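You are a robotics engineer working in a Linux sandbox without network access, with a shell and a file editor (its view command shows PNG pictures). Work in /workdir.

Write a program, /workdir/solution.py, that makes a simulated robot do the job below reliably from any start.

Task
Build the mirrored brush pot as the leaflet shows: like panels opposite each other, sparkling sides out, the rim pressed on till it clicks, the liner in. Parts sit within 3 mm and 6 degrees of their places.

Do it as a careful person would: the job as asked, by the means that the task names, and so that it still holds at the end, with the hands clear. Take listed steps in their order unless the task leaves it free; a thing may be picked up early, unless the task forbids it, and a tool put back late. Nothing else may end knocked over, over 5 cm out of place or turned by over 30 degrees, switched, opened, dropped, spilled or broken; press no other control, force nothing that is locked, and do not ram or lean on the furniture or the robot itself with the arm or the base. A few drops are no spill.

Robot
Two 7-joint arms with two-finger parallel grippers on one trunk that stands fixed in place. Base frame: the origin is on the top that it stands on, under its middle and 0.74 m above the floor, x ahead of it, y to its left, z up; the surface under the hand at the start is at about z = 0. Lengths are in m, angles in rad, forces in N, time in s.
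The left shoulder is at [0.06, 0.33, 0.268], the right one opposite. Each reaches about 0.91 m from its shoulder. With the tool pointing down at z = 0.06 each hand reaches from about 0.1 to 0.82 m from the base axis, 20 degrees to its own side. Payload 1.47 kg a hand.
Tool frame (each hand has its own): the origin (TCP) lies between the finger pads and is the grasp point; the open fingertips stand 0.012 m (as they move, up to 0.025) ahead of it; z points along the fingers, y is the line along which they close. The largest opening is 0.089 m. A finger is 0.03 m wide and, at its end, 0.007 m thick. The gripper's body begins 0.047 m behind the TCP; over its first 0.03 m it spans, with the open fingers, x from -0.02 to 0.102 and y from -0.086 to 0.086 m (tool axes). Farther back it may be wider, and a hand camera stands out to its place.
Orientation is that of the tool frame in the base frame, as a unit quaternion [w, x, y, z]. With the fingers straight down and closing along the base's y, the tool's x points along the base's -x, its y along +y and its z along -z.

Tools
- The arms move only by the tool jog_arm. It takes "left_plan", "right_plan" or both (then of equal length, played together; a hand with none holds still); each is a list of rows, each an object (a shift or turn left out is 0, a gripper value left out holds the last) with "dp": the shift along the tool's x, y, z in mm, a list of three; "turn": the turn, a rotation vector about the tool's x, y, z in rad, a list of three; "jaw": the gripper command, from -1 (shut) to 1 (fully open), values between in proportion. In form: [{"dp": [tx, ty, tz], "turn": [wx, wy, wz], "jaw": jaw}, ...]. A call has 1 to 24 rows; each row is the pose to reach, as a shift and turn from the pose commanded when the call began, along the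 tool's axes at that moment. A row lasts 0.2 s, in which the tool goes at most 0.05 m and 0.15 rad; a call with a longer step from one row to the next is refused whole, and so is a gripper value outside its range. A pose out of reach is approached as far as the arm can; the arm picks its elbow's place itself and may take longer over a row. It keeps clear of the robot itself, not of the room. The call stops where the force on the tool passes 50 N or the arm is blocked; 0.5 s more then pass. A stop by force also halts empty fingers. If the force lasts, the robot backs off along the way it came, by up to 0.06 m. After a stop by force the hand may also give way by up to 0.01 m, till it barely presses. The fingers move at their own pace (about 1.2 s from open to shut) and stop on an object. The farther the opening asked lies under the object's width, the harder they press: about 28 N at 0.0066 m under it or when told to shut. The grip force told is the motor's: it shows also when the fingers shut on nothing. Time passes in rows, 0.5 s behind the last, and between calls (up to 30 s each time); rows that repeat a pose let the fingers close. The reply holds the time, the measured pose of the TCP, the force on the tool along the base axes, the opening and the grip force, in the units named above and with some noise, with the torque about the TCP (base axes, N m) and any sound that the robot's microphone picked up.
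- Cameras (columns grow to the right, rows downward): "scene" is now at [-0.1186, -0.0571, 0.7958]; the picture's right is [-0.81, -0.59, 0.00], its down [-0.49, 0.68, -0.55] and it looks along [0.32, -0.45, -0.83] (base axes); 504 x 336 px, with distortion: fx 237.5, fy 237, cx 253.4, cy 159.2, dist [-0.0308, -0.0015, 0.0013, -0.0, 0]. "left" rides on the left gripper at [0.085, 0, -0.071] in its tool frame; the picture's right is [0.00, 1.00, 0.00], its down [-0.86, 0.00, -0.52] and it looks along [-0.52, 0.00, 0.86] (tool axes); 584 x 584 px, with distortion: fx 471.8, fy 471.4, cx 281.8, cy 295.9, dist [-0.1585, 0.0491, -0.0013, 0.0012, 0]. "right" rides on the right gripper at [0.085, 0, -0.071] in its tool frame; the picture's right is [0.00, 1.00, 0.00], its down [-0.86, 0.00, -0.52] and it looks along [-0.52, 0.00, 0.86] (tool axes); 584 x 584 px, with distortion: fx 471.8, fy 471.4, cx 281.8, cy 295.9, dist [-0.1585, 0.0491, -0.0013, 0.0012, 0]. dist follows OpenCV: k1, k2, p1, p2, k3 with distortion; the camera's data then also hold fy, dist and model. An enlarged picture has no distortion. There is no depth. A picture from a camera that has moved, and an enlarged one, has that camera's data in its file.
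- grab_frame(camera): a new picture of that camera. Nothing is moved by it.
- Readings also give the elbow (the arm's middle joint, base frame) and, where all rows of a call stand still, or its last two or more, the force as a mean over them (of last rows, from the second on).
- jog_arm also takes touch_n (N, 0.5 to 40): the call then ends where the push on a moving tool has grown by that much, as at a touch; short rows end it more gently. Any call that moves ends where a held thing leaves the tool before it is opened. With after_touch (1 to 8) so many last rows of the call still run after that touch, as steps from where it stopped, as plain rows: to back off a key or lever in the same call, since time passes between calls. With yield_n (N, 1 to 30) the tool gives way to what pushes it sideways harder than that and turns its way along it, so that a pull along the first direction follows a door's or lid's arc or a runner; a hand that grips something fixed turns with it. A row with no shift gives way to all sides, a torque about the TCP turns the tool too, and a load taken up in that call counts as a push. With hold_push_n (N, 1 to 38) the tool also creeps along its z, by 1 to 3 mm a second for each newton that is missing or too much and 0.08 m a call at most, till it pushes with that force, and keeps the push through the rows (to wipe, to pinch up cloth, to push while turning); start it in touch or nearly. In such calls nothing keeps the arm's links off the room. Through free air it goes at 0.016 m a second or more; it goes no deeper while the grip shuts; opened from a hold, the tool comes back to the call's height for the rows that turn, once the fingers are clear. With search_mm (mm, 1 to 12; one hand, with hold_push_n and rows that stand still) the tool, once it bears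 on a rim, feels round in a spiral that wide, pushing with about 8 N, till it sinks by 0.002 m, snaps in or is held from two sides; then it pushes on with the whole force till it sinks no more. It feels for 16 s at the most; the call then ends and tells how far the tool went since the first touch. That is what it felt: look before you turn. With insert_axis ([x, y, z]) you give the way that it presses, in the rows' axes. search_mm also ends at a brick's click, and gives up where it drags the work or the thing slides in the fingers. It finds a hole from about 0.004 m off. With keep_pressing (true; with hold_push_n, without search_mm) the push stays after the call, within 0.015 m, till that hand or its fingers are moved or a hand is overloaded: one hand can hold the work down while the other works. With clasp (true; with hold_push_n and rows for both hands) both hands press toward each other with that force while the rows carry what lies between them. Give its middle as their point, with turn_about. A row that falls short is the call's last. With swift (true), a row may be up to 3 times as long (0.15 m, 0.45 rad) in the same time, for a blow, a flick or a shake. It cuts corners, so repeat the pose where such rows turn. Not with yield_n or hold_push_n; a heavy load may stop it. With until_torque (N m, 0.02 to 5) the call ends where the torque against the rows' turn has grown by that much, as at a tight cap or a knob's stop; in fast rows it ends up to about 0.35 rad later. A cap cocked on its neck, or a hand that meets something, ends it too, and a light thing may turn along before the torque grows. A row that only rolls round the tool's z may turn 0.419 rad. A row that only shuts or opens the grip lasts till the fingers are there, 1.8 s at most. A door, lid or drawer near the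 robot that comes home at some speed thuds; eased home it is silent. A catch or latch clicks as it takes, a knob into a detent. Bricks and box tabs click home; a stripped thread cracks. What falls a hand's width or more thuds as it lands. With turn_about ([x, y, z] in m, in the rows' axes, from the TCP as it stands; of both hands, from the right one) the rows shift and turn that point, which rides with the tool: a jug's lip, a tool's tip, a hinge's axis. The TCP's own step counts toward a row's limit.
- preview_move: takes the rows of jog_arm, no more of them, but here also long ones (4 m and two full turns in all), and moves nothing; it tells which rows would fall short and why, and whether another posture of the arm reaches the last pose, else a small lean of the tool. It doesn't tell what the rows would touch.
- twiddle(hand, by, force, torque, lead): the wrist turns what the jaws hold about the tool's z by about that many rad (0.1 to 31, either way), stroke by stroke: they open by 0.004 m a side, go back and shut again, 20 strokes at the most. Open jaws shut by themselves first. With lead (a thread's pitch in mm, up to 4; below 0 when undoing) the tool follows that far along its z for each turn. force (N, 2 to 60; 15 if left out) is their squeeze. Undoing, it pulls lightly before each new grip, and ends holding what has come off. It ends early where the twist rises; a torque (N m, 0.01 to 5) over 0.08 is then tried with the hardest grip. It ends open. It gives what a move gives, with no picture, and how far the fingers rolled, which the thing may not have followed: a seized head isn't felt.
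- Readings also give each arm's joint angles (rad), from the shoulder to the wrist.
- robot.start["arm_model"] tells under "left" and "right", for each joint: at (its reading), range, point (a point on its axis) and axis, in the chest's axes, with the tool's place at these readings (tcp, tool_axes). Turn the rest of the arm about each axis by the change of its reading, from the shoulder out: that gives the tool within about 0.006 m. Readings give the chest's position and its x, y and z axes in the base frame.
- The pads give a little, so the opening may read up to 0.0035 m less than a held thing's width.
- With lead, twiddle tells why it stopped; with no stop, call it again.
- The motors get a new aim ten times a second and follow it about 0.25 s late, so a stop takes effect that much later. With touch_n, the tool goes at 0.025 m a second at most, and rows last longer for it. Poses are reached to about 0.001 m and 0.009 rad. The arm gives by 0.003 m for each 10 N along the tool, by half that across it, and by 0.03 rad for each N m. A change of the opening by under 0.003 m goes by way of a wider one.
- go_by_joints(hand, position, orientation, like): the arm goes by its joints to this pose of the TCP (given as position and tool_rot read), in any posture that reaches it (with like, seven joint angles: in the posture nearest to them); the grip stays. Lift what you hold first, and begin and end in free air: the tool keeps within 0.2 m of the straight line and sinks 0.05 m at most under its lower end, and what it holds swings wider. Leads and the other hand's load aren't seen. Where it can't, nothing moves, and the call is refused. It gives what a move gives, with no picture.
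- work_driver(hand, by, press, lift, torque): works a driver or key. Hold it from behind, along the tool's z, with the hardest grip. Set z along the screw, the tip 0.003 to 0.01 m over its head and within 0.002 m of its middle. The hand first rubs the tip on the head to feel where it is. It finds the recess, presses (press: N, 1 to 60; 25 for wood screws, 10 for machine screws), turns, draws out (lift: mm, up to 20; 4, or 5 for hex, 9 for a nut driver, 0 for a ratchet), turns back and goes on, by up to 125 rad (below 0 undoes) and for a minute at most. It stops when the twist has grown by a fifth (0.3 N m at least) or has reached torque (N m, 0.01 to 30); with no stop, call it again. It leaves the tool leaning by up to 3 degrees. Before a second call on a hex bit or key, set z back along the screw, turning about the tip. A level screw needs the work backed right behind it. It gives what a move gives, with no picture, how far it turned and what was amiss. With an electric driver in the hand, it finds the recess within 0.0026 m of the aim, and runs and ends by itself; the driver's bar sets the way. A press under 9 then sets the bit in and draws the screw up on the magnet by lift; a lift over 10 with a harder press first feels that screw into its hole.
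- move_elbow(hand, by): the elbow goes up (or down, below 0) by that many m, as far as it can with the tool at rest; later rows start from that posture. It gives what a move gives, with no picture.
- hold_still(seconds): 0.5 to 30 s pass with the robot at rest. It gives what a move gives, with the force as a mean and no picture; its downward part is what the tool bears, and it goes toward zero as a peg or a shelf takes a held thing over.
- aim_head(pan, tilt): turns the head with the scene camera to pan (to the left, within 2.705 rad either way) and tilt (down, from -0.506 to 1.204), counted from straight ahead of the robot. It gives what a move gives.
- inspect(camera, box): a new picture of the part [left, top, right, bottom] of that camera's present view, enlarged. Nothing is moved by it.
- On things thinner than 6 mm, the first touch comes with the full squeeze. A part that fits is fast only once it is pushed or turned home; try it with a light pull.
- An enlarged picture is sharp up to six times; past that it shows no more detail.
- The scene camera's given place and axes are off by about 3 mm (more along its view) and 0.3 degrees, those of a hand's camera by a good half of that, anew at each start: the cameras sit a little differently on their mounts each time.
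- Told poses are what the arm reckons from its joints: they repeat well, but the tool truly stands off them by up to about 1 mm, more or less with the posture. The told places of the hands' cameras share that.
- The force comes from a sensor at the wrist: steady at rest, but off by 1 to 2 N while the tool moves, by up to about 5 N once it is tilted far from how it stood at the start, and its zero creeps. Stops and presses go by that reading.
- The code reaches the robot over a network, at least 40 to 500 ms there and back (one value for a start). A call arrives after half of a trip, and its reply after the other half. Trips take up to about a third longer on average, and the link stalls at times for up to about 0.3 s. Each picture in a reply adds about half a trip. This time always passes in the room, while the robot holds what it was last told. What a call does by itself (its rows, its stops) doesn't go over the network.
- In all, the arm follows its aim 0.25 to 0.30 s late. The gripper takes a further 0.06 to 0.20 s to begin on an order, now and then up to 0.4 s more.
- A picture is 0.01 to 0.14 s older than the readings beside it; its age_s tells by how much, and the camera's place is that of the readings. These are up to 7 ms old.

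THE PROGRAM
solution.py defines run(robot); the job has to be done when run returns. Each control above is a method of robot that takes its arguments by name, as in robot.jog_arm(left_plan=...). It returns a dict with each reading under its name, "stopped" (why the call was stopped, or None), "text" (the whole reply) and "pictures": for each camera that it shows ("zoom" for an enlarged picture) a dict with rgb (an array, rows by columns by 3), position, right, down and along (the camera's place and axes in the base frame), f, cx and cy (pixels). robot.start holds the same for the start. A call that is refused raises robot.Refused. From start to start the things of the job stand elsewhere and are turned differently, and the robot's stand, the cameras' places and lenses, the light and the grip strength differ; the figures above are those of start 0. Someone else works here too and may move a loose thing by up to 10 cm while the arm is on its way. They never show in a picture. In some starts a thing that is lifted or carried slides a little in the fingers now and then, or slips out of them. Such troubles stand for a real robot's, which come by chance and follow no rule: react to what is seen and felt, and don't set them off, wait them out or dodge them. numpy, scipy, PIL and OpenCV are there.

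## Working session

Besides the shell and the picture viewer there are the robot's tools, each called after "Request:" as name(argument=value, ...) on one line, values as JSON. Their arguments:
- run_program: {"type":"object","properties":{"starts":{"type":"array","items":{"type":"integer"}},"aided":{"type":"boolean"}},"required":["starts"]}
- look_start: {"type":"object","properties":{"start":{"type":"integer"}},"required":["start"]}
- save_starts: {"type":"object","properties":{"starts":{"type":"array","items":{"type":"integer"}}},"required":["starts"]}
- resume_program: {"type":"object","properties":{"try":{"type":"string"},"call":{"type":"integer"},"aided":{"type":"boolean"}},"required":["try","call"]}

Start 0 reads:
clock: 0.0
left_position: [0.4631, -0.0121, 0.3118]
left_tool_rot: [0.0, -0.001, 1.0, 0.0]
left_force: [0.0, 0.0, 0.0]
left_torque: [0.0, 0.0, 0.0]
left_opening: 0.0888
left_gripper_force: 0.1
left_joint angles: [0.44, 0.178, 0.295, 1.59, -0.052, 1.381, -2.4]
left_elbow: [0.145, 0.2731, 0.5472]
right_position: [0.0684, -0.7306, 0.3471]
right_tool_rot: [0.0, 0.0, 1.0, -0.001]
right_force: [0.0, 0.0, 0.0]
right_torque: [0.0, 0.0, 0.0]
right_opening: 0.0888
right_gripper_force: 0.1
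right_joint angles: [-1.511, -0.264, -0.033, 1.974, -0.009, 1.431, 1.599]
right_elbow: [0.0572, -0.3039, 0.5651]
chest position: [0.0002, 0.0001, 0.268]
chest axes: [[1.0, 0.0, 0.0], [0.0, 1.0, 0.0], [0.0, 0.0, 1.0]]
head pan, tilt: [-0.944, 0.986]
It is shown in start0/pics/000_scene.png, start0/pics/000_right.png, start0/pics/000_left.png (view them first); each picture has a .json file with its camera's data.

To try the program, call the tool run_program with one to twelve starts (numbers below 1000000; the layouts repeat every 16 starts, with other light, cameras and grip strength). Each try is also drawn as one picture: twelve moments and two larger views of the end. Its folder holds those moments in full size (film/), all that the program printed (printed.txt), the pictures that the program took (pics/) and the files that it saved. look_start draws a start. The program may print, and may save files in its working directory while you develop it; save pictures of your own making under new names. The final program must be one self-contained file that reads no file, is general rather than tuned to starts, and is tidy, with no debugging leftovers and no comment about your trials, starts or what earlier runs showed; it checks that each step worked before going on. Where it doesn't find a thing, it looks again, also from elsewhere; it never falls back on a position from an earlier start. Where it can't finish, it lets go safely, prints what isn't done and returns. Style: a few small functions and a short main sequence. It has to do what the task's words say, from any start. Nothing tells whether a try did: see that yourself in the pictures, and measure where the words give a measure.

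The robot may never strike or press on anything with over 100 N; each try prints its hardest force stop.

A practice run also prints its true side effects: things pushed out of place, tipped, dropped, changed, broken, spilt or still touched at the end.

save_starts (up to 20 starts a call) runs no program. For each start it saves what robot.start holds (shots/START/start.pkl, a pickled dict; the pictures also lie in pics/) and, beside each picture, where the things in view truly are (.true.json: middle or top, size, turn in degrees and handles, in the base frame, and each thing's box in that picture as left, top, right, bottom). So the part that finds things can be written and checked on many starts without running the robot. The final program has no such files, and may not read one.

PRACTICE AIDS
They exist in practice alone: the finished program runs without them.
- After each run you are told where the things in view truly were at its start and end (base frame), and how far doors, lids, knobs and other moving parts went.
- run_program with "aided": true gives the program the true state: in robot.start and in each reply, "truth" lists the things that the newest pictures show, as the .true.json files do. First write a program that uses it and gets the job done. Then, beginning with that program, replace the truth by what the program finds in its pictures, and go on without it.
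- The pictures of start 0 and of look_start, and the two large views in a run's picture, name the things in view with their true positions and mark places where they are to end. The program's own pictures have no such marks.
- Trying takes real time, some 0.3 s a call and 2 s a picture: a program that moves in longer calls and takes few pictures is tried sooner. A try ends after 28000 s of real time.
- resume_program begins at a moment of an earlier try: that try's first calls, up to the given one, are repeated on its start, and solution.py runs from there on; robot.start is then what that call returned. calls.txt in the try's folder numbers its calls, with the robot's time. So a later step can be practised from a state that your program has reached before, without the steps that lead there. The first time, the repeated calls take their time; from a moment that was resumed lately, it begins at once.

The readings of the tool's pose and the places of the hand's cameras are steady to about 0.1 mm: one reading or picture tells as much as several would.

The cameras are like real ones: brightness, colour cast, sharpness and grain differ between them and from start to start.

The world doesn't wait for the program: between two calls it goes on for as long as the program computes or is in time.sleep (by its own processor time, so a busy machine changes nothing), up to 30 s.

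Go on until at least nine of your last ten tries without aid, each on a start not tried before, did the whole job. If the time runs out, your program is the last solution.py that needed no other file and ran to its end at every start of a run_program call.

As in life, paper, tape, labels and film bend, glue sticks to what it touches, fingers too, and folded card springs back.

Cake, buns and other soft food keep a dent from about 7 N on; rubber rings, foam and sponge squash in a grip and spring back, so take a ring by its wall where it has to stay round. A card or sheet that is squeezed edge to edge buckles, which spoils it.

```bash
cd /workdir; ls -laR . | head -50; cat start0/pics/*.json; nproc; free -g; python3 -c "import cv2, scipy, numpy; print(cv2.__version__, scipy.__version__, numpy.__version__)"
```

```text
.:
total 16
drwxr-xr-x  4 agent agent 4096 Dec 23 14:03 .
drwxr-xr-x 22 root  root  4096 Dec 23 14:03 ..
drwxr-xr-x  2 agent agent 4096 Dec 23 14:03 pics
drwxr-xr-x  3 agent agent 4096 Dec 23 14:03 start0

./pics:
total 8
drwxr-xr-x 2 agent agent 4096 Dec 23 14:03 .
drwxr-xr-x 4 agent agent 4096 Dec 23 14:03 ..

./start0:
total 12
drwxr-xr-x 3 agent agent 4096 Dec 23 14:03 .
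drwxr-xr-x 4 agent agent 4096 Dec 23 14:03 ..
drwxr-xr-x 2 agent agent 4096 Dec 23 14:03 pics

./start0/pics:
total 1128
drwxr-xr-x 2 agent agent   4096 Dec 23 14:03 .
drwxr-xr-x 3 agent agent   4096 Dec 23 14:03 ..
-rw-r--r-- 1 agent agent    275 Jan  1  1970 000_left.json
-rw-r--r-- 1 agent agent 392935 Jan  1  1970 000_left.png
-rw-r--r-- 1 agent agent    277 Jan  1  1970 000_right.json
-rw-r--r-- 1 agent agent 489694 Jan  1  1970 000_right.png
-rw-r--r-- 1 agent agent    277 Jan  1  1970 000_scene.json
-rw-r--r-- 1 agent agent 245890 Jan  1  1970 000_scene.png
{"position": [0.3783, -0.0122, 0.3825], "right": [-0.0008, 1.0, 0.0004], "down": [0.8561, 0.0005, 0.5167], "along": [0.5167, 0.0007, -0.8561], "f": 471.8, "cx": 281.8, "cy": 295.9, "fy": 471.4, "dist": [-0.1585, 0.0491, -0.0013, 0.0012, 0], "model": "radial", "age_s": 0.018}{"position": [-0.0162, -0.7307, 0.4168], "right": [0.0005, 1.0, -0.0011], "down": [0.8561, 0.0001, 0.5167], "along": [0.5167, -0.0012, -0.8561], "f": 471.8, "cx": 281.8, "cy": 295.9, "fy": 471.4, "dist": [-0.1585, 0.0491, -0.0013, 0.0012, 0], "model": "radial", "age_s": 0.042}{"position": [-0.1186, -0.0571, 0.7958], "right": [-0.8104, -0.5859, 0.0], "down": [-0.4885, 0.6757, -0.552], "along": [0.3234, -0.4474, -0.8338], "f": 237.5, "cx": 253.4, "cy": 159.2, "fy": 237.0, "dist": [-0.0308, -0.0015, 0.0013, -0.0, 0], "model": "radial", "age_s": 0.023}2
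               total        used        free      shared  buff/cache   available
Mem:               3           0           3           0           0           3
Swap:              0           0           0
4.12.0 1.16.1 2.3.5
```

View /workdir/start0/pics/000_scene.png

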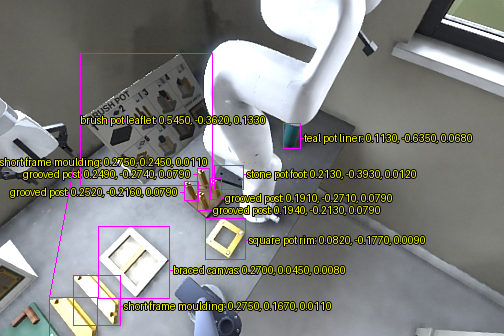

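View /workdir/start0/pics/000_right.png

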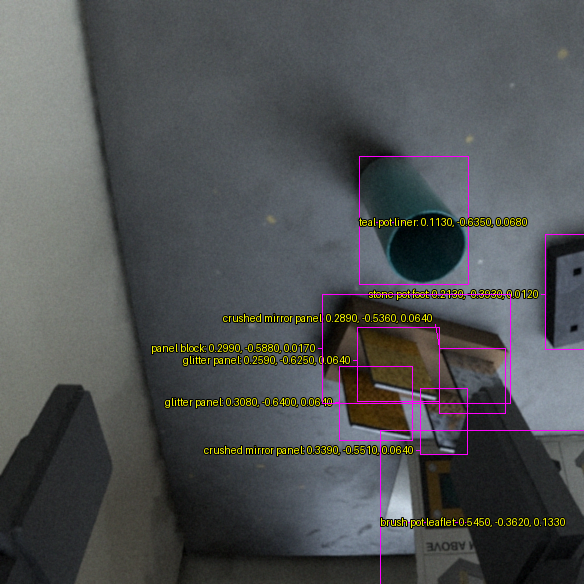

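View /workdir/start0/pics/000_left.png

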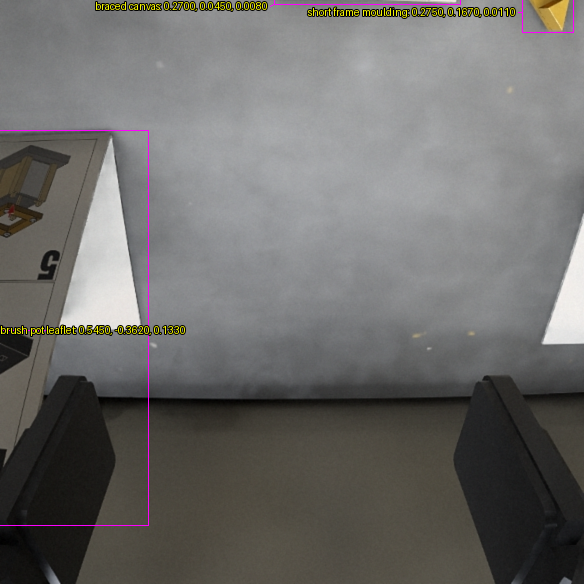

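Request:
save_starts(starts=[0,1,2,3,4,5,6,7,8,9,10,11,12,13,14,15])

```text
shots/0: start.pkl, pics/000_scene.true.json, pics/000_right.true.json, pics/000_left.true.json
shots/1: start.pkl, pics/000_scene.true.json, pics/000_right.true.json, pics/000_left.true.json
shots/2: start.pkl, pics/000_scene.true.json, pics/000_right.true.json, pics/000_left.true.json
shots/3: start.pkl, pics/000_scene.true.json, pics/000_right.true.json, pics/000_left.true.json
shots/4: start.pkl, pics/000_scene.true.json, pics/000_right.true.json, pics/000_left.true.json
shots/5: start.pkl, pics/000_scene.true.json, pics/000_right.true.json, pics/000_left.true.json
shots/6: start.pkl, pics/000_scene.true.json, pics/000_right.true.json, pics/000_left.true.json
shots/7: start.pkl, pics/000_scene.true.json, pics/000_right.true.json, pics/000_left.true.json
shots/8: start.pkl, pics/000_scene.true.json, pics/000_right.true.json, pics/000_left.true.json
shots/9: start.pkl, pics/000_scene.true.json, pics/000_right.true.json, pics/000_left.true.json
shots/10: start.pkl, pics/000_scene.true.json, pics/000_right.true.json, pics/000_left.true.json
shots/11: start.pkl, pics/000_scene.true.json, pics/000_right.true.json, pics/000_left.true.json
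shots/12: start.pkl, pics/000_scene.true.json, pics/000_right.true.json, pics/000_left.true.json
shots/13: start.pkl, pics/000_scene.true.json, pics/000_right.true.json, pics/000_left.true.json
shots/14: start.pkl, pics/000_scene.true.json, pics/000_right.true.json, pics/000_left.true.json
shots/15: start.pkl, pics/000_scene.true.json, pics/000_right.true.json, pics/000_left.true.json
```

```bash
cd /workdir; ls -R shots | head -40; cat shots/0/pics/*scene.true.json
```

```text
shots:
0
1
10
11
12
13
14
15
2
3
4
5
6
7
8
9

shots/0:
pics
start.pkl

shots/0/pics:
000_left.json
000_left.png
000_left.true.json
000_right.json
000_right.png
000_right.true.json
000_scene.json
000_scene.png
000_scene.true.json

shots/1:
pics
start.pkl

shots/1/pics:
000_left.json
000_left.png
{"time_s": 0.0, "things": [{"name": "stone pot foot", "centre": [0.213, -0.393, 0.012], "size": [0.116, 0.116, 0.024], "yaw": 106.0, "tilt": 0, "foot_top_z": [0.0, 0.024], "box": [214, 165, 243, 189]}, {"name": "grooved post", "centre": [0.194, -0.213, 0.079], "size": [0.016, 0.016, 0.132], "yaw": 177.0, "tilt": 0, "foot_top_z": [0.013, 0.145], "box": [197, 191, 209, 210]}, {"name": "crushed mirror panel", "centre": [0.289, -0.536, 0.064], "size": [0.062, 0.004, 0.108], "yaw": -107.0, "tilt": 2, "foot_top_z": [0.01, 0.118]}, {"name": "grooved post", "centre": [0.191, -0.271, 0.079], "size": [0.016, 0.016, 0.132], "yaw": 177.0, "tilt": 0, "foot_top_z": [0.013, 0.145], "box": [210, 178, 221, 199]}, {"name": "glitter panel", "centre": [0.259, -0.625, 0.064], "size": [0.062, 0.004, 0.108], "yaw": -107.0, "tilt": 2, "foot_top_z": [0.01, 0.118]}, {"name": "grooved post", "centre": [0.252, -0.216, 0.079], "size": [0.016, 0.016, 0.132], "yaw": 177.0, "tilt": 0, "foot_top_z": [0.013, 0.145], "box": [184, 181, 198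, 200]}, {"name": "crushed mirror panel", "centre": [0.339, -0.551, 0.064], "size": [0.062, 0.004, 0.108], "yaw": -107.0, "tilt": 2, "foot_top_z": [0.01, 0.118]}, {"name": "grooved post", "centre": [0.249, -0.274, 0.079], "size": [0.016, 0.016, 0.132], "yaw": 177.0, "tilt": 0, "foot_top_z": [0.013, 0.145], "box": [197, 168, 209, 189]}, {"name": "glitter panel", "centre": [0.308, -0.64, 0.064], "size": [0.062, 0.004, 0.108], "yaw": -107.0, "tilt": 2, "foot_top_z": [0.01, 0.118]}, {"name": "teal pot liner", "centre": [0.113, -0.635, 0.068], "size": [0.054, 0.054, 0.136], "yaw": -17.0, "tilt": 0, "foot_top_z": [0.0, 0.136], "box": [283, 123, 300, 148]}, {"name": "square pot rim", "centre": [0.082, -0.177, 0.009], "size": [0.094, 0.094, 0.018], "yaw": -176.0, "tilt": 0, "foot_top_z": [0.0, 0.018], "box": [205, 218, 245, 259]}, {"name": "braced canvas", "centre": [0.27, 0.045, 0.008], "size": [0.178, 0.127, 0.015], "yaw": 0.0, "tilt": 0, "foot_top_z": [0.0, 0.015], "box": [98, 226, 169, 298]}, {"name": "short frame moulding", "centre": [0.275, 0.167, 0.011], "size": [0.197, 0.041, 0.022], "yaw": -180.0, "tilt": 0, "foot_top_z": [0.0, 0.022], "box": [73, 275, 120, 325]}, {"name": "brush pot leaflet", "centre": [0.545, -0.362, 0.133], "size": [0.42, 0.193, 0.265], "yaw": -91.0, "tilt": 0, "foot_top_z": [0.0, 0.265], "box": [80, 53, 212, 185]}, {"name": "panel block", "centre": [0.299, -0.588, 0.017], "size": [0.178, 0.09, 0.034], "yaw": -107.0, "tilt": 0, "foot_top_z": [0.0, 0.034]}, {"name": "short frame moulding", "centre": [0.275, 0.245, 0.011], "size": [0.197, 0.041, 0.022], "yaw": -180.0, "tilt": 0, "foot_top_z": [0.0, 0.022], "box": [49, 297, 97, 344]}]}
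```

```bash
cd /workdir; cat > /tmp/a.py <<'E'
import json,pickle,glob,numpy as np
for s in range(16):
    d=pickle.load(open(f'shots/{s}/start.pkl','rb'))
    print('==',s,d['left_position'],d['right_position'],d['left_tool_rot'],d['right_tool_rot'],d['head pan, tilt'],d['chest position'])
    seen={}
    for c in ['scene','right','left']:
        for t in json.load(open(f'shots/{s}/pics/000_{c}.true.json'))['things']:
            seen[(t['name'],tuple(t['centre']))]=t
    for k in sorted(seen):
        t=seen[k]; print('   ',t['name'],t['centre'],t['size'],t['yaw'],t['tilt'],{a:b for a,b in t.items() if a not in('name','centre','size','yaw','tilt','box','foot_top_z')})
d=pickle.load(open(f'shots/0/start.pkl','rb'))
for k,v in d.items():
    if k!='pictures': print(k,v)
E
python3 /tmp/a.py > /tmp/a.txt; wc /tmp/a.txt; head -120 /tmp/a.txt; tail -45 /tmp/a.txt
```

```text
  17  205 1357 /tmp/a.txt
== 0 [0.4631, -0.0121, 0.3118] [0.0684, -0.7306, 0.3471] [0.0, -0.001, 1.0, 0.0] [0.0, 0.0, 1.0, -0.001] [-0.944, 0.986] [0.0002, 0.0001, 0.268]
    braced canvas [0.27, 0.045, 0.008] [0.178, 0.127, 0.015] 0.0 0 {}
    brush pot leaflet [0.545, -0.362, 0.133] [0.42, 0.193, 0.265] -91.0 0 {}
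    crushed mirror panel [0.289, -0.536, 0.064] [0.062, 0.004, 0.108] -107.0 2 {}
    crushed mirror panel [0.339, -0.551, 0.064] [0.062, 0.004, 0.108] -107.0 2 {}
    glitter panel [0.259, -0.625, 0.064] [0.062, 0.004, 0.108] -107.0 2 {}
    glitter panel [0.308, -0.64, 0.064] [0.062, 0.004, 0.108] -107.0 2 {}
    grooved post [0.191, -0.271, 0.079] [0.016, 0.016, 0.132] 177.0 0 {}
    grooved post [0.194, -0.213, 0.079] [0.016, 0.016, 0.132] 177.0 0 {}
    grooved post [0.249, -0.274, 0.079] [0.016, 0.016, 0.132] 177.0 0 {}
    grooved post [0.252, -0.216, 0.079] [0.016, 0.016, 0.132] 177.0 0 {}
    panel block [0.299, -0.588, 0.017] [0.178, 0.09, 0.034] -107.0 0 {}
    short frame moulding [0.275, 0.167, 0.011] [0.197, 0.041, 0.022] -180.0 0 {}
    short frame moulding [0.275, 0.245, 0.011] [0.197, 0.041, 0.022] -180.0 0 {}
    square pot rim [0.082, -0.177, 0.009] [0.094, 0.094, 0.018] -176.0 0 {}
    stone pot foot [0.213, -0.393, 0.012] [0.116, 0.116, 0.024] 106.0 0 {}
    teal pot liner [0.113, -0.635, 0.068] [0.054, 0.054, 0.136] -17.0 0 {}
== 0 [0.4631, -0.0121, 0.3118] [0.0684, -0.7306, 0.3471] [0.0, -0.001, 1.0, 0.0] [0.0, 0.0, 1.0, -0.001] [-0.944, 0.986] [0.0002, 0.0001, 0.268]
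    braced canvas [0.27, 0.045, 0.008] [0.178, 0.127, 0.015] 0.0 0 {}
    brush pot leaflet [0.545, -0.362, 0.133] [0.42, 0.193, 0.265] -91.0 0 {}
    crushed mirror panel [0.289, -0.536, 0.064] [0.062, 0.004, 0.108] -107.0 2 {}
    crushed mirror panel [0.339, -0.551, 0.064] [0.062, 0.004, 0.108] -107.0 2 {}
    glitter panel [0.259, -0.625, 0.064] [0.062, 0.004, 0.108] -107.0 2 {}
    glitter panel [0.308, -0.64, 0.064] [0.062, 0.004, 0.108] -107.0 2 {}
    grooved post [0.191, -0.271, 0.079] [0.016, 0.016, 0.132] 177.0 0 {}
    grooved post [0.194, -0.213, 0.079] [0.016, 0.016, 0.132] 177.0 0 {}
    grooved post [0.249, -0.274, 0.079] [0.016, 0.016, 0.132] 177.0 0 {}
    grooved post [0.252, -0.216, 0.079] [0.016, 0.016, 0.132] 177.0 0 {}
    panel block [0.299, -0.588, 0.017] [0.178, 0.09, 0.034] -107.0 0 {}
    short frame moulding [0.275, 0.167, 0.011] [0.197, 0.041, 0.022] -180.0 0 {}
    short frame moulding [0.275, 0.245, 0.011] [0.197, 0.041, 0.022] -180.0 0 {}
    square pot rim [0.082, -0.177, 0.009] [0.094, 0.094, 0.018] -176.0 0 {}
    stone pot foot [0.213, -0.393, 0.012] [0.116, 0.116, 0.024] 106.0 0 {}
    teal pot liner [0.113, -0.635, 0.068] [0.054, 0.054, 0.136] -17.0 0 {}Traceback (most recent call last):
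  File "/tmp/a.py", line 4, in <module>
    print('==',s,d['left_position'],d['right_position'],d['left_tool_rot'],d['right_tool_rot'],d['head pan, tilt'],d['chest position'])
                                                                                               ~^^^^^^^^^^^^^^^^^^
KeyError: 'head pan, tilt'
```

```bash
cd /workdir; cat > /tmp/b.py <<'E'
from PIL import Image
W=Image.new('RGB',(504*4,336*4))
for s in range(16):
    W.paste(Image.open(f'shots/{s}/pics/000_scene.png'),(504*(s%4),336*(s//4)))
W.save('/tmp/scenes.png')
E
python3 /tmp/b.py
```

```text
(no output)
```

View /tmp/scenes.png

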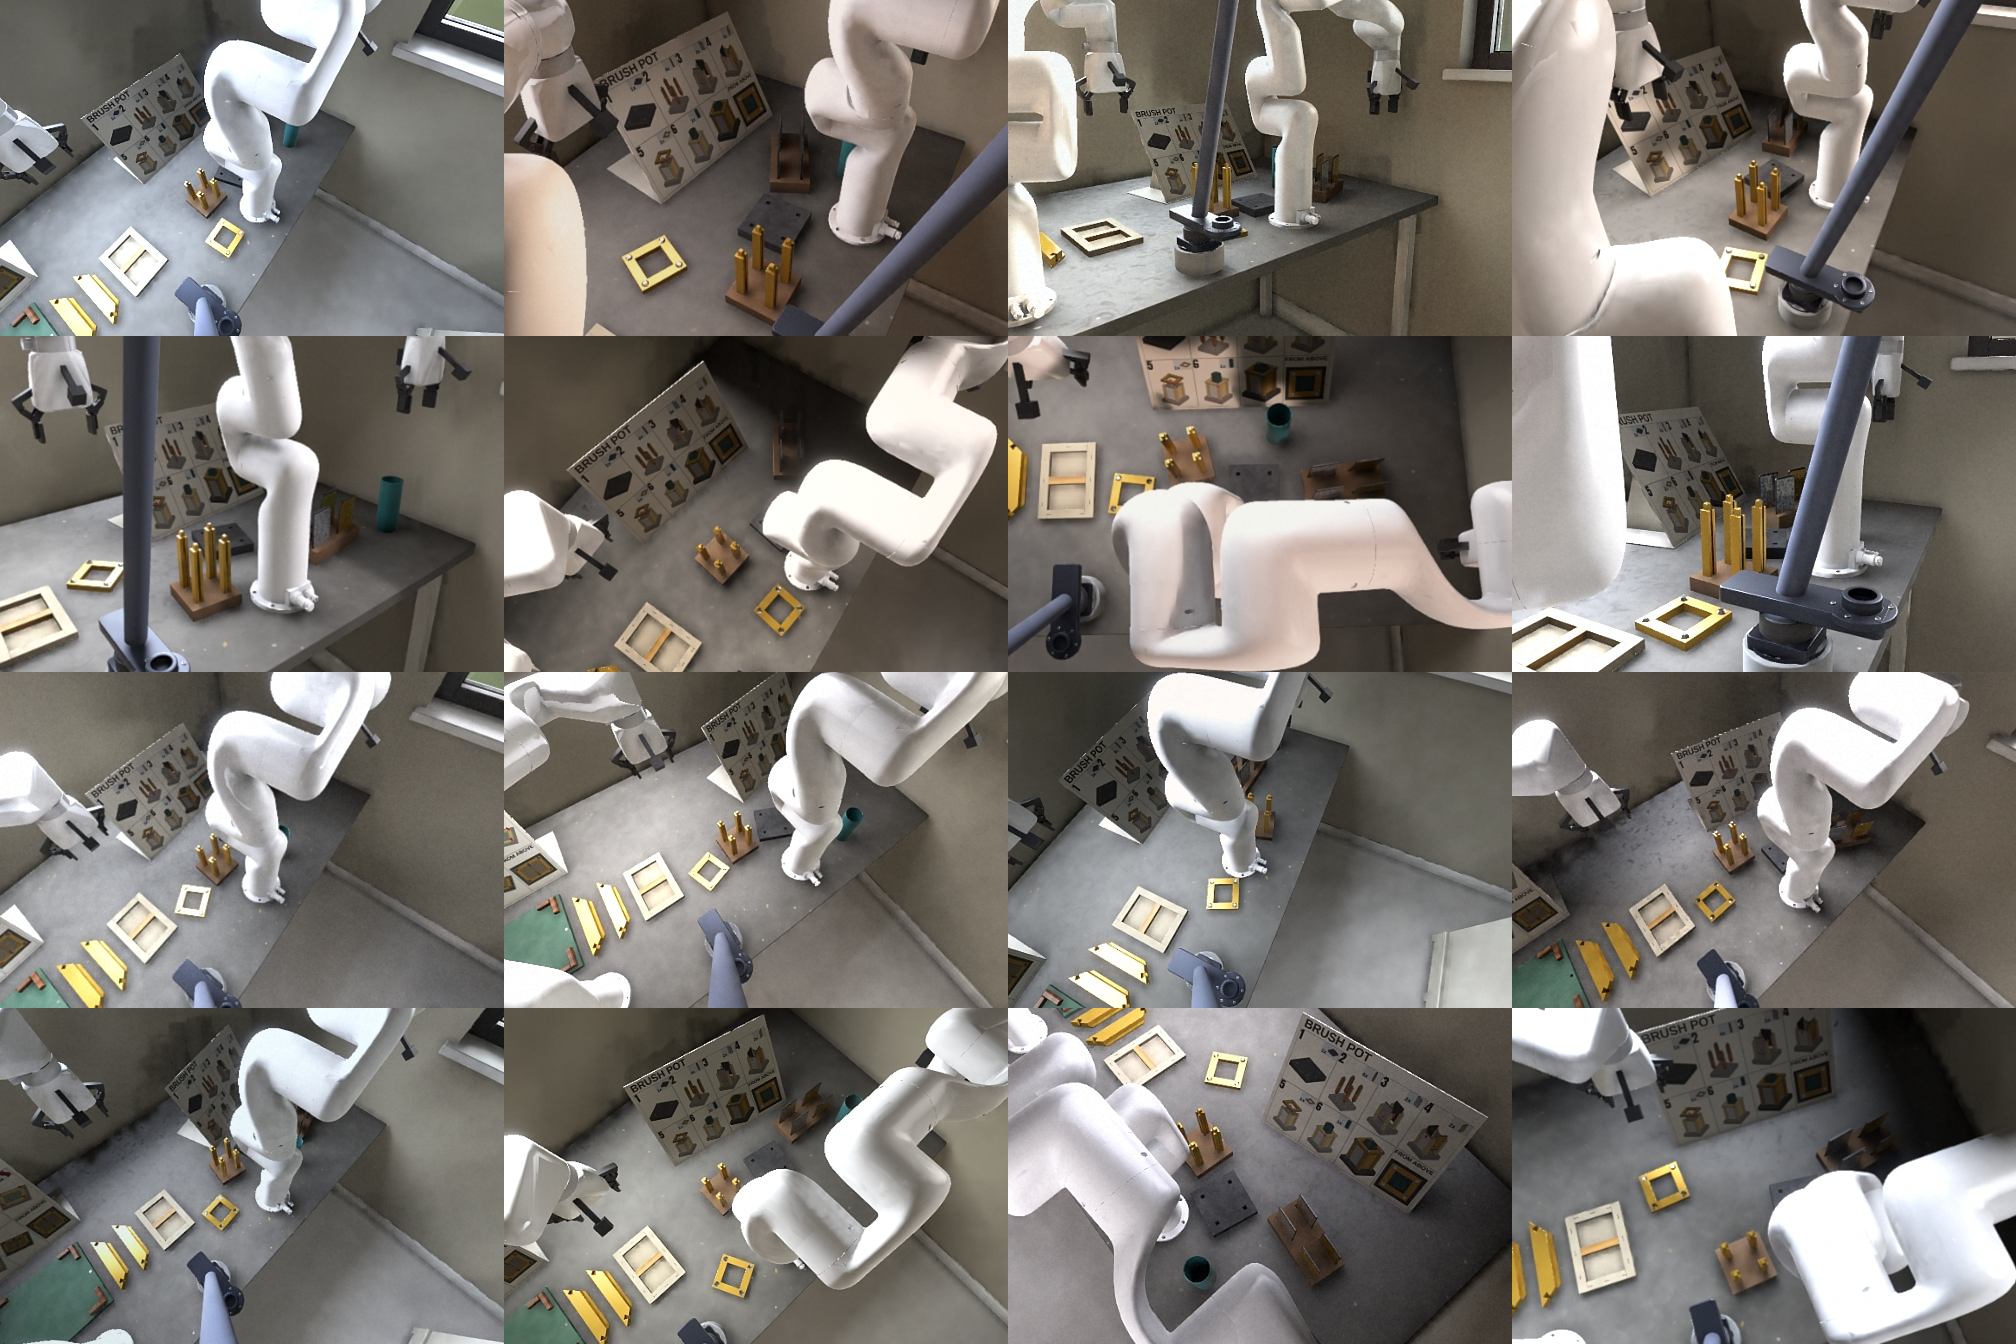

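```bash
cd /workdir; cat > /tmp/a.py <<'E'
import json,pickle,glob,numpy as np
d=pickle.load(open(f'shots/0/start.pkl','rb'))
for k,v in d.items():
    if k not in('pictures','text'): print(k,v)
print({k:(v if k!='rgb' else v.shape) for k,v in d['pictures']['right'].items()})
for s in range(16):
    d=pickle.load(open(f'shots/{s}/start.pkl','rb'))
    print('==',s,d['left_position'],d['right_position'],d['right_tool_rot'],d.get('head pan, tilt'),d['chest position'],d['chest axes'][0])
    seen={}
    for c in ['scene','right','left']:
        for t in json.load(open(f'shots/{s}/pics/000_{c}.true.json'))['things']:
            seen[(t['name'],tuple(t['centre']))]=t
    out=[]
    last=None
    for k in sorted(seen):
        t=seen[k]
        if t['name']==last or 'frame' in t['name'] or 'glitter' in t['name']: continue
        last=t['name']
        out.append('%s(%.2f,%.2f,%d)'%(t['name'].split()[-1] if 'block' not in t['name'] else t['name'],t['centre'][0],t['centre'][1],t['yaw']))
    print('  ',' '.join(out))
E
python3 /tmp/a.py
```

```text
stopped None
clock 0.0
left_position [0.4631, -0.0121, 0.3118]
left_tool_rot [0.0, -0.001, 1.0, 0.0]
left_force [0.0, 0.0, 0.0]
left_torque [0.0, 0.0, 0.0]
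left_opening 0.0888
left_gripper_force 0.1
left_joint angles [0.44, 0.178, 0.295, 1.59, -0.052, 1.381, -2.4]
left_elbow [0.145, 0.2731, 0.5472]
right_position [0.0684, -0.7306, 0.3471]
right_tool_rot [0.0, 0.0, 1.0, -0.001]
right_force [0.0, 0.0, 0.0]
right_torque [0.0, 0.0, 0.0]
right_opening 0.0888
right_gripper_force 0.1
right_joint angles [-1.511, -0.264, -0.033, 1.974, -0.009, 1.431, 1.599]
right_elbow [0.0572, -0.3039, 0.5651]
chest position [0.0002, 0.0001, 0.268]
chest axes [[1.0, 0.0, 0.0], [0.0, 1.0, 0.0], [0.0, 0.0, 1.0]]
head pan, tilt [-0.944, 0.986]
arm_model {'left': {'at': [0.44017, 0.17837, 0.29496, 1.59052, -0.05271, 1.38073, -2.39913], 'range': [[-3.05433, 3.05433], [-2.02458, 2.05949], [-3.05433, 3.05433], [-0.05236, 3.15905], [-3.05433, 3.05433], [-1.65806, 3.10669], [-3.05433, 3.05433]], 'point': [[0.06, 0.33, 0.0], [0.06, 0.33, 0.0], [0.107, 0.3079, 0.2884], [0.1452, 0.273, 0.2795], [0.407, 0.0392, 0.2907], [0.407, 0.0392, 0.2907], [0.4631, -0.0121, 0.1937]], 'axis': [[0.0, 0.0, -1.0], [0.4261, 0.9047, 0.0], [-0.1605, 0.0756, -0.9841], [0.6665, 0.7438, -0.0516], [-0.7248, 0.6626, 0.189], [0.6747, 0.7381, 0.0001], [0.0, -0.0002, 1.0]], 'slides': [False, False, False, False, False, False, False], 'tcp': [0.4631, -0.012, 0.0439], 'tool_axes': [[-1.0, -0.0018, 0.0], [-0.0018, 1.0, 0.0002], [0.0, 0.0002, -1.0]]}, 'right': {'at': [-1.51128, -0.26372, -0.03281, 1.97327, -0.00855, 1.431, 1.59942], 'range': [[-3.05433, 3.05433], [-2.02458, 2.05949], [-3.05433, 3.05433], [-0.05236, 3.15905], [-3.05433, 3.05433], [-1.65806, 3.10669], [-3.05433, 3.05433]], 'point': [[0.06, -0.33, 0.0], [0.06, -0.33, 0.0], [0.0555, -0.2537, 0.2829], [0.0568, -0.3044, 0.2966], [0.0663, -0.6542, 0.326], [0.0663, -0.6542, 0.326], [0.0685, -0.7303, 0.229]], 'axis': [[0.0, 0.0, 1.0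], [0.9982, 0.0595, 0.0], [-0.0155, 0.2603, 0.9654], [0.9996, 0.0279, 0.0085], [0.0288, -0.99, -0.1383], [0.9996, 0.0291, 0.0001], [0.0001, -0.001, -1.0]], 'slides': [False, False, False, False, False, False, False], 'tcp': [0.0685, -0.7304, 0.0792], 'tool_axes': [[-1.0, -0.0005, -0.0001], [-0.0005, 1.0, -0.001], [0.0001, -0.001, -1.0]]}}
{'position': array([-0.0162, -0.7307,  0.4168]), 'right': array([ 5.0e-04,  1.0e+00, -1.1e-03]), 'down': array([8.561e-01, 1.000e-04, 5.167e-01]), 'along': array([ 0.5167, -0.0012, -0.8561]), 'f': 471.8, 'cx': 281.8, 'cy': 295.9, 'fy': 471.4, 'dist': array([-0.1585,  0.0491, -0.0013,  0.0012,  0.    ]), 'model': 'radial', 'age_s': 0.042, 'rgb': (584, 584, 3)}
== 0 [0.4631, -0.0121, 0.3118] [0.0684, -0.7306, 0.3471] [0.0, 0.0, 1.0, -0.001] [-0.944, 0.986] [0.0002, 0.0001, 0.268] [1.0, 0.0, 0.0]
   canvas(0.27,0.04,0) leaflet(0.55,-0.36,-91) panel(0.29,-0.54,-107) post(0.19,-0.27,177) panel block(0.30,-0.59,-107) rim(0.08,-0.18,-176) foot(0.21,-0.39,106) liner(0.11,-0.64,-17)
== 1 [0.4626, -0.0054, 0.2734] [0.066, -0.6237, 0.2802] [0.0, 0.0, 1.0, 0.0] None [-0.0002, 0.0, 0.2679] [1.0, 0.0, 0.0]
   canvas(0.27,0.20,0) leaflet(0.53,-0.37,-96) panel(0.23,-0.38,-62) post(0.12,-0.05,-178) panel block(0.27,-0.41,-62) post block(0.15,-0.08,-88) rim(0.36,-0.02,-113) foot(0.21,-0.23,-87) liner(0.13,-0.46,61)
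== 2 [0.4629, -0.0194, 0.2801] [0.0681, -0.7304, 0.2656] [0.0, 0.001, 1.0, 0.0] None [-0.0, 0.0, 0.2679] [1.0, 0.0, 0.0]
   canvas(0.27,0.10,0) leaflet(0.53,-0.34,-80) panel(0.14,-0.54,-68) post(0.21,-0.23,180) panel block(0.18,-0.57,-68) post block(0.23,-0.20,-90) rim(0.11,-0.14,81) foot(0.20,-0.33,-94) liner(0.32,-0.53,175)
== 3 [0.3859, -0.0644, 0.308] [0.0659, -0.6235, 0.3518] [0.0, 0.0, 1.0, 0.0] None [0.0001, 0.0, 0.2681] [1.0, 0.0, 0.0]
   canvas(0.27,0.14,0) leaflet(0.53,-0.32,-102) panel(0.26,-0.47,-85) post(0.16,-0.19,178) panel block(0.28,-0.51,-85) post block(0.19,-0.16,-92) rim(0.15,-0.01,105) foot(0.22,-0.30,-105) liner(0.16,-0.59,152)
== 4 [0.3866, -0.0623, 0.3096] [0.0683, -0.7304, 0.3276] [0.0, 0.0, 1.0, 0.0] None [0.0, -0.0001, 0.2679] [1.0, -0.0004, 0.0]
   canvas(0.27,0.10,0) leaflet(0.54,-0.41,-80) panel(0.12,-0.50,-81) post(0.11,-0.23,174) panel block(0.15,-0.54,-81) post block(0.14,-0.20,-96) rim(0.34,-0.07,44) foot(0.30,-0.35,75) liner(0.11,-0.73,41)
== 5 [0.4611, -0.0419, 0.2223] [0.0678, -0.7304, 0.3336] [0.0, 0.0, 1.0, 0.0] None [0.0, -0.0001, 0.2678] [1.0, -0.0004, 0.0]
   canvas(0.27,0.04,0) leaflet(0.53,-0.35,-99) panel(0.24,-0.57,-56) post(0.23,-0.25,172) panel block(0.29,-0.60,-56) post block(0.27,-0.22,-98) rim(0.06,-0.20,82) foot(0.19,-0.39,-9) liner(0.09,-0.53,-93)
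== 6 [0.3887, -0.0467, 0.3009] [0.068, -0.7303, 0.3321] [0.0, 0.0, 1.0, 0.0] None [-0.0, -0.0002, 0.2679] [1.0, -0.0004, 0.0]
   canvas(0.27,0.04,0) leaflet(0.53,-0.36,-90) panel(0.21,-0.55,-82) post(0.27,-0.21,-168) panel block(0.24,-0.59,-82) post block(0.31,-0.24,-78) rim(0.23,-0.10,172) foot(0.23,-0.39,-1) liner(0.37,-0.44,-90)
== 7 [0.4543, -0.0877, 0.2955] [0.0683, -0.7305, 0.2472] [0.0, 0.001, 1.0, 0.0] None [-0.0, -0.0, 0.268] [1.0, 0.0, 0.0]
   canvas(0.27,0.10,0) leaflet(0.49,-0.46,-81) panel(0.24,-0.51,-108) post(0.14,-0.20,175) panel block(0.25,-0.56,-108) post block(0.17,-0.17,-95) rim(0.17,-0.04,83) foot(0.22,-0.34,115) liner(0.08,-0.48,53)
== 8 [0.4574, -0.0714, 0.2232] [0.0685, -0.7302, 0.2834] [0.0, 0.0, 1.0, 0.0] [-0.929, 0.976] [0.0, -0.0001, 0.268] [1.0, 0.0, 0.0]
   canvas(0.27,-0.01,0) leaflet(0.53,-0.37,-86) panel(0.25,-0.60,-67) post(0.19,-0.32,175) panel block(0.29,-0.63,-67) post block(0.22,-0.29,-95) rim(0.20,-0.15,-151) foot(0.24,-0.45,-168) liner(0.08,-0.47,142)
== 9 [0.4534, -0.0911, 0.2684] [0.068, -0.7302, 0.287] [0.0, 0.0, 1.0, 0.0] [-0.627, 1.073] [0.0, 0.0, 0.2682] [1.0, 0.0, 0.0]
   canvas(0.27,0.10,0) leaflet(0.51,-0.49,-74) panel(0.23,-0.50,-78) post(0.21,-0.23,180) panel block(0.26,-0.54,-78) post block(0.23,-0.20,-90) rim(0.21,-0.07,18) foot(0.23,-0.34,66) liner(0.06,-0.51,124)
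== 10 [0.456, -0.0782, 0.2664] [0.0679, -0.7306, 0.2755] [0.0, 0.0, 1.0, -0.001] [-1.15, 1.066] [0.0, 0.0001, 0.268] [1.0, -0.0004, 0.0]
   canvas(0.22,-0.06,0) leaflet(0.49,-0.45,-90) panel(0.18,-0.61,-93) post(0.02,-0.45,-163) panel block(0.20,-0.66,-93) post block(0.06,-0.47,-73) rim(0.06,-0.21,-155) foot(0.26,-0.48,-89) liner(0.16,-0.85,-78)
== 11 [0.4629, -0.0023, 0.2595] [0.0683, -0.7305, 0.2492] [0.0, 0.0, 1.0, 0.0] [-0.731, 0.97] [0.0, -0.0002, 0.268] [1.0, 0.0, 0.0]
   canvas(0.27,0.04,0) panel(0.10,-0.54,-118) post(0.27,-0.28,176) panel block(0.10,-0.59,-118) post block(0.30,-0.25,-94) rim(0.21,-0.11,93) foot(0.19,-0.39,86) liner(0.26,-0.63,1)
== 12 [0.4619, -0.0284, 0.3404] [0.0689, -0.73, 0.3404] [0.0, 0.0, 1.0, 0.001] [-0.805, 1.058] [-0.0001, 0.0001, 0.2682] [1.0, 0.0, 0.0]
   canvas(0.27,-0.01,0) panel(0.17,-0.62,-73) post(0.23,-0.32,170) panel block(0.20,-0.66,-73) rim(0.15,-0.15,-85) foot(0.26,-0.44,-77) liner(0.11,-0.49,-170)
== 13 [0.3875, -0.058, 0.296] [0.0685, -0.7303, 0.3514] [0.0, 0.0, 1.0, 0.0] None [0.0001, -0.0001, 0.2681] [1.0, 0.0, 0.0]
   canvas(0.27,-0.01,0) panel(0.28,-0.60,-93) post(0.25,-0.27,-179) panel block(0.30,-0.65,-93) post block(0.28,-0.30,-89) rim(0.08,-0.16,-151) foot(0.26,-0.46,-9) liner(0.20,-0.74,-173)
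== 14 [0.3883, -0.0461, 0.3028] [0.0681, -0.7306, 0.3063] [0.0, 0.0, 1.0, 0.001] None [-0.0002, 0.0001, 0.268] [1.0, -0.0004, 0.0]
   canvas(0.27,0.04,0) panel(0.26,-0.54,-97) post(0.20,-0.29,178) panel block(0.27,-0.59,-97) post block(0.23,-0.26,-92) rim(0.41,-0.12,129) foot(0.19,-0.40,80) liner(0.05,-0.51,46)
== 15 [0.4629, -0.005, 0.2772] [0.0658, -0.6237, 0.3276] [0.0, 0.0, 1.0, 0.0] None [-0.0001, 0.0, 0.2681] [1.0, -0.0004, 0.0]
   canvas(0.27,0.20,0) leaflet(0.55,-0.24,-89) panel(0.26,-0.40,-78) post(0.10,-0.08,-174) panel block(0.30,-0.44,-78) post block(0.13,-0.11,-84) rim(0.36,0.02,6) foot(0.22,-0.26,85) liner(0.14,-0.43,130)
```

```bash
cd /workdir; mkdir -p dev; cat > dev/base.py <<'E'
import numpy as np, pickle, cv2
from scipy.spatial.transform import Rotation as Rot

def quat(q): return Rot.from_quat([q[1], q[2], q[3], q[0]]).as_matrix()
def rz(a): return Rot.from_euler('z', a).as_matrix()
def ry(a): return Rot.from_euler('y', a).as_matrix()
DOWN = np.diag([-1., 1., -1.])
def down(yaw, pitch=0.): return rz(yaw) @ ry(pitch) @ DOWN
CAM = np.array([0.085, 0, -0.071]); CAM_AX = np.array([-0.5167, 0, 0.8561])

class Arm:
    def __init__(s, robot, hand='right'):
        s.robot, s.hand = robot, hand
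        s.take(robot.start)
    def take(s, r):
        s.r = r
        s.p = np.array(r[s.hand + '_position']); s.R = quat(r[s.hand + '_tool_rot'])
        s.f = np.array(r[s.hand + '_force']); s.open = r[s.hand + '_opening']
        return r
    def move(s, p=None, R=None, jaw=None, step=0.045, **kw):
        p = s.p if p is None else np.array(p, float); R = s.R if R is None else R
        while True:
            d = s.R.T @ (p - s.p); w = Rot.from_matrix(s.R.T @ R).as_rotvec()
            n = max(1, int(np.ceil(max(np.linalg.norm(d) / step, np.linalg.norm(w) / 0.14))))
            rows = [dict(dp=list(d * 1000 * i / n), turn=list(w * i / n)) for i in range(1, min(n, 24) + 1)]
            if jaw is not None:
                for r in rows: r['jaw'] = jaw
            r = s.take(s.robot.jog_arm(**{s.hand + '_plan': rows}, **kw))
            if n <= 24 or r['stopped']: return r
    def view(s, target, dist, yaw, pitch):
        R = down(yaw, pitch)
        return s.move(np.array(target) - R @ (CAM + CAM_AX * dist), R)
E
cat > dev/e1.py <<'E'
def run(robot):
    a = Arm(robot)
    print(robot.start['text'])
    T = {}
    for t in robot.start['truth']: T.setdefault(t['name'], t)
    r = a.move([0.25, -0.55, 0.38], down(0, 0))
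    print(r['text']); print({k: v for k, v in r.items() if k not in ('pictures', 'text', 'truth')}); print(r['pictures'].keys())
    r = a.move([0.30, -0.36, 0.38], down(0, -0.3)); print(r['text'])
    r = robot.grab_frame(camera='right'); print(r['text'], r.keys())
    r = robot.inspect(camera='right', box=[0, 0, 292, 292]); print(r['text'], {k: (v if k != 'rgb' else v.shape) for k, v in r['pictures']['zoom'].items()})
    r = robot.inspect(camera='scene', box=[80, 50, 215, 185])
    r = a.move([0.30, -0.36, 0.38], down(0, 0.54)); print(r['text'])
    r = robot.grab_frame(camera='right')
E
cat dev/base.py dev/e1.py > solution.py
```

```text
(no output)
```

Request:
run_program(starts=[0], aided=true)

```text
start 0: the program ran to its end; ended at 6 s after 7 calls; force stops 0; side effects: none; picture: runs/002_start0/film.png
truly, at the start (base frame, m): stone pot foot middle [0.213, -0.393, 0.012], turned 106.0 degrees; grooved post middle [0.194, -0.213, 0.079], turned 177.0 degrees; crushed mirror panel middle [0.289, -0.536, 0.064], turned -107.0 degrees; grooved post middle [0.191, -0.271, 0.079], turned 177.0 degrees; glitter panel middle [0.259, -0.625, 0.064], turned -107.0 degrees; grooved post middle [0.252, -0.216, 0.079], turned 177.0 degrees; crushed mirror panel middle [0.339, -0.551, 0.064], turned -107.0 degrees; grooved post middle [0.249, -0.274, 0.079], turned 177.0 degrees; glitter panel middle [0.308, -0.64, 0.064], turned -107.0 degrees; teal pot liner middle [0.113, -0.635, 0.068], turned -17.0 degrees; square pot rim middle [0.082, -0.177, 0.009], turned -176.0 degrees; braced canvas middle [0.27, 0.045, 0.008], turned 0.0 degrees; short frame moulding middle [0.275, 0.167, 0.011], turned -180.0 degrees; brush pot leaflet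 middle [0.545, -0.362, 0.133], turned -91.0 degrees; panel block middle [0.299, -0.588, 0.017], turned -107.0 degrees; short frame moulding middle [0.275, 0.245, 0.011], turned -180.0 degrees
truly, at the end (base frame, m): stone pot foot middle [0.213, -0.393, 0.012], turned 106.0 degrees; grooved post middle [0.194, -0.213, 0.079], turned 177.0 degrees; crushed mirror panel middle [0.289, -0.536, 0.064], turned -107.0 degrees; grooved post middle [0.191, -0.271, 0.079], turned 177.0 degrees; glitter panel middle [0.259, -0.625, 0.064], turned -107.0 degrees; grooved post middle [0.252, -0.216, 0.079], turned 177.0 degrees; crushed mirror panel middle [0.339, -0.551, 0.064], turned -107.0 degrees; grooved post middle [0.249, -0.274, 0.079], turned 177.0 degrees; glitter panel middle [0.308, -0.64, 0.064], turned -107.0 degrees; teal pot liner middle [0.113, -0.635, 0.068], turned -17.0 degrees; square pot rim middle [0.082, -0.177, 0.009], turned -176.0 degrees; braced canvas middle [0.27, 0.045, 0.008], turned 0.0 degrees; brush pot leaflet middle [0.545, -0.362, 0.133], turned -91.0 degrees; post block middle [0.221, -0.244, 0.012], turned -93.0 degrees; short frame moulding middle [0.275, 0.167, 0.011], turned -180.0 degrees; panel block middle [0.299, -0.588, 0.017], turned -107.0 degrees
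'right_tool_rot': [0.0, -0.001, 1.0, -0.001], 'right_force': [-0.2, -0.1, -0.2], 'right_torque': [0.01, -0.03, 0.0], 'right_opening': 0.0888, 'right_gripper_force': 0.1, 'right_joint angles': [-1.342, -0.658, 0.309, 2.145, 0.185, 1.628, 2.058], 'right_elbow': [0.0439, -0.19, 0.5299], "right joints allow a turn about the tool's z of": [2.094, -6.283], 'chest position': [0.0002, 0.0001, 0.268], 'chest axes': [[1.0, 0.0001, 0.0], [-0.0001, 1.0, 0.0], [0.0, 0.0, 1.0]], 'head pan, tilt': [-0.944, 0.986]}
dict_keys([])
clock: 3.6
left_position: [0.4631, -0.0121, 0.3117]
left_tool_rot: [0.0, -0.001, 1.0, 0.0]
left_force: [-0.1, -0.1, -0.2]
left_torque: [0.02, -0.01, 0.0]
left_opening: 0.0888
left_gripper_force: 0.1
left_joint angles: [0.44, 0.178, 0.295, 1.59, -0.052, 1.381, -2.4]
left_elbow: [0.145, 0.2731, 0.5472]
right_position: [0.3008, -0.3605, 0.3801]
right_tool_rot: [0.148, 0.002, 0.989, -0.001]
right_force: [-0.1, 0.2, 0.1]
right_torque: [-0.02, -0.01, 0.0]
right_opening: 0.0888
right_gripper_force: 0.0
right_joint angles: [-1.154, -1.211, 0.36, 2.395, 0.588, 1.721, 2.306]
right_elbow: [-0.027, -0.088, 0.4169]
right joints allow a turn about the tool's z of: [1.571, -6.283]
chest position: [0.0002, 0.0001, 0.268]
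chest axes: [[1.0, 0.0, 0.0], [0.0, 1.0, 0.0], [0.0, 0.0, 1.0]]
head pan, tilt: [-0.944, 0.986]
taken dict_keys(['stopped', 'text', 'taken', 'truth', 'pictures'])
1.79 times; it has an f, cx and cy of its own {'position': array([ 0.1988, -0.3601,  0.4223]), 'right': array([4.e-03, 1.e+00, 8.e-04]), 'down': array([ 0.6675, -0.0032,  0.7445]), 'along': array([ 0.7445, -0.0024, -0.6675]), 'f': 844.2, 'cx': 564.8, 'cy': 590.9, 'age_s': 0.036, 'rgb': (584, 584, 3)}
clock: 5.9
left_position: [0.4631, -0.0121, 0.3118]
left_tool_rot: [0.0, -0.001, 1.0, 0.0]
left_force: [0.1, 0.0, 0.1]
left_torque: [0.01, 0.01, 0.0]
left_opening: 0.0888
left_gripper_force: 0.2
left_joint angles: [0.44, 0.178, 0.295, 1.592, -0.052, 1.381, -2.4]
left_elbow: [0.145, 0.2731, 0.5481]
right_position: [0.3, -0.3599, 0.3805]
right_tool_rot: [-0.264, 0.0, 0.965, 0.0]
right_force: [0.3, 0.3, 0.2]
right_torque: [-0.02, 0.01, 0.01]
right_opening: 0.0888
right_gripper_force: 0.1
right_joint angles: [-1.368, -0.656, 0.883, 1.908, 0.18, 2.121, 2.494]
right_elbow: [0.0691, -0.1729, 0.5211]
right joints allow a turn about the tool's z of: [2.269, -6.109]
chest position: [0.0002, 0.0001, 0.268]
chest axes: [[1.0, 0.0, 0.0], [0.0, 1.0, 0.0], [0.0, 0.0, 1.0]]
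head pan, tilt: [-0.944, 0.986]
```

```bash
cd /workdir; ls -R runs/002_start0; cat runs/002_start0/calls.txt | cut -c1-300; head -30 runs/002_start0/printed.txt | cut -c1-400
```

```text
runs/002_start0:
calls.txt
film
film.png
pics
printed.txt
solution.py

runs/002_start0/film:
00_0s.png
01_0s.png
02_0s.png
03_6s.png
04_6s.png
05_6s.png
06_6s.png
07_6s.png
08_6s.png
09_6s.png
10_6s.png
11_6s.png

runs/002_start0/pics:
000_left.json
000_left.png
000_right.json
000_right.png
000_scene.json
000_scene.png
003_right.json
003_right.png
004_zoom.json
004_zoom.png
005_zoom.json
005_zoom.png
008_right.json
008_right.png
1 2.0 s jog_arm
2 3.6 s jog_arm
3 3.7 s grab_frame
4 3.8 s inspect
5 4.0 s inspect
6 5.9 s jog_arm
7 6.0 s grab_frame
clock: 0.0
left_position: [0.4631, -0.0121, 0.3118]
left_tool_rot: [0.0, -0.001, 1.0, 0.0]
left_force: [0.0, 0.0, 0.0]
left_torque: [0.0, 0.0, 0.0]
left_opening: 0.0888
left_gripper_force: 0.1
left_joint angles: [0.44, 0.178, 0.295, 1.59, -0.052, 1.381, -2.4]
left_elbow: [0.145, 0.2731, 0.5472]
right_position: [0.0684, -0.7306, 0.3471]
right_tool_rot: [0.0, 0.0, 1.0, -0.001]
right_force: [0.0, 0.0, 0.0]
right_torque: [0.0, 0.0, 0.0]
right_opening: 0.0888
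right_gripper_force: 0.1
right_joint angles: [-1.511, -0.264, -0.033, 1.974, -0.009, 1.431, 1.599]
right_elbow: [0.0572, -0.3039, 0.5651]
chest position: [0.0002, 0.0001, 0.268]
chest axes: [[1.0, 0.0, 0.0], [0.0, 1.0, 0.0], [0.0, 0.0, 1.0]]
head pan, tilt: [-0.944, 0.986]
clock: 2.0
left_position: [0.4632, -0.012, 0.3118]
left_tool_rot: [0.0, -0.001, 1.0, 0.0]
left_force: [0.1, 0.3, -0.6]
left_torque: [-0.04, 0.0, 0.0]
left_opening: 0.0888
left_gripper_force: 0.0
left_joint angles: [0.44, 0.178, 0.295, 1.59, -0.052, 1.381, -2.4]
left_elbow: [0.145, 0.2731, 0.5472]
right_position: [0.2499, -0.5494, 0.3802]
```

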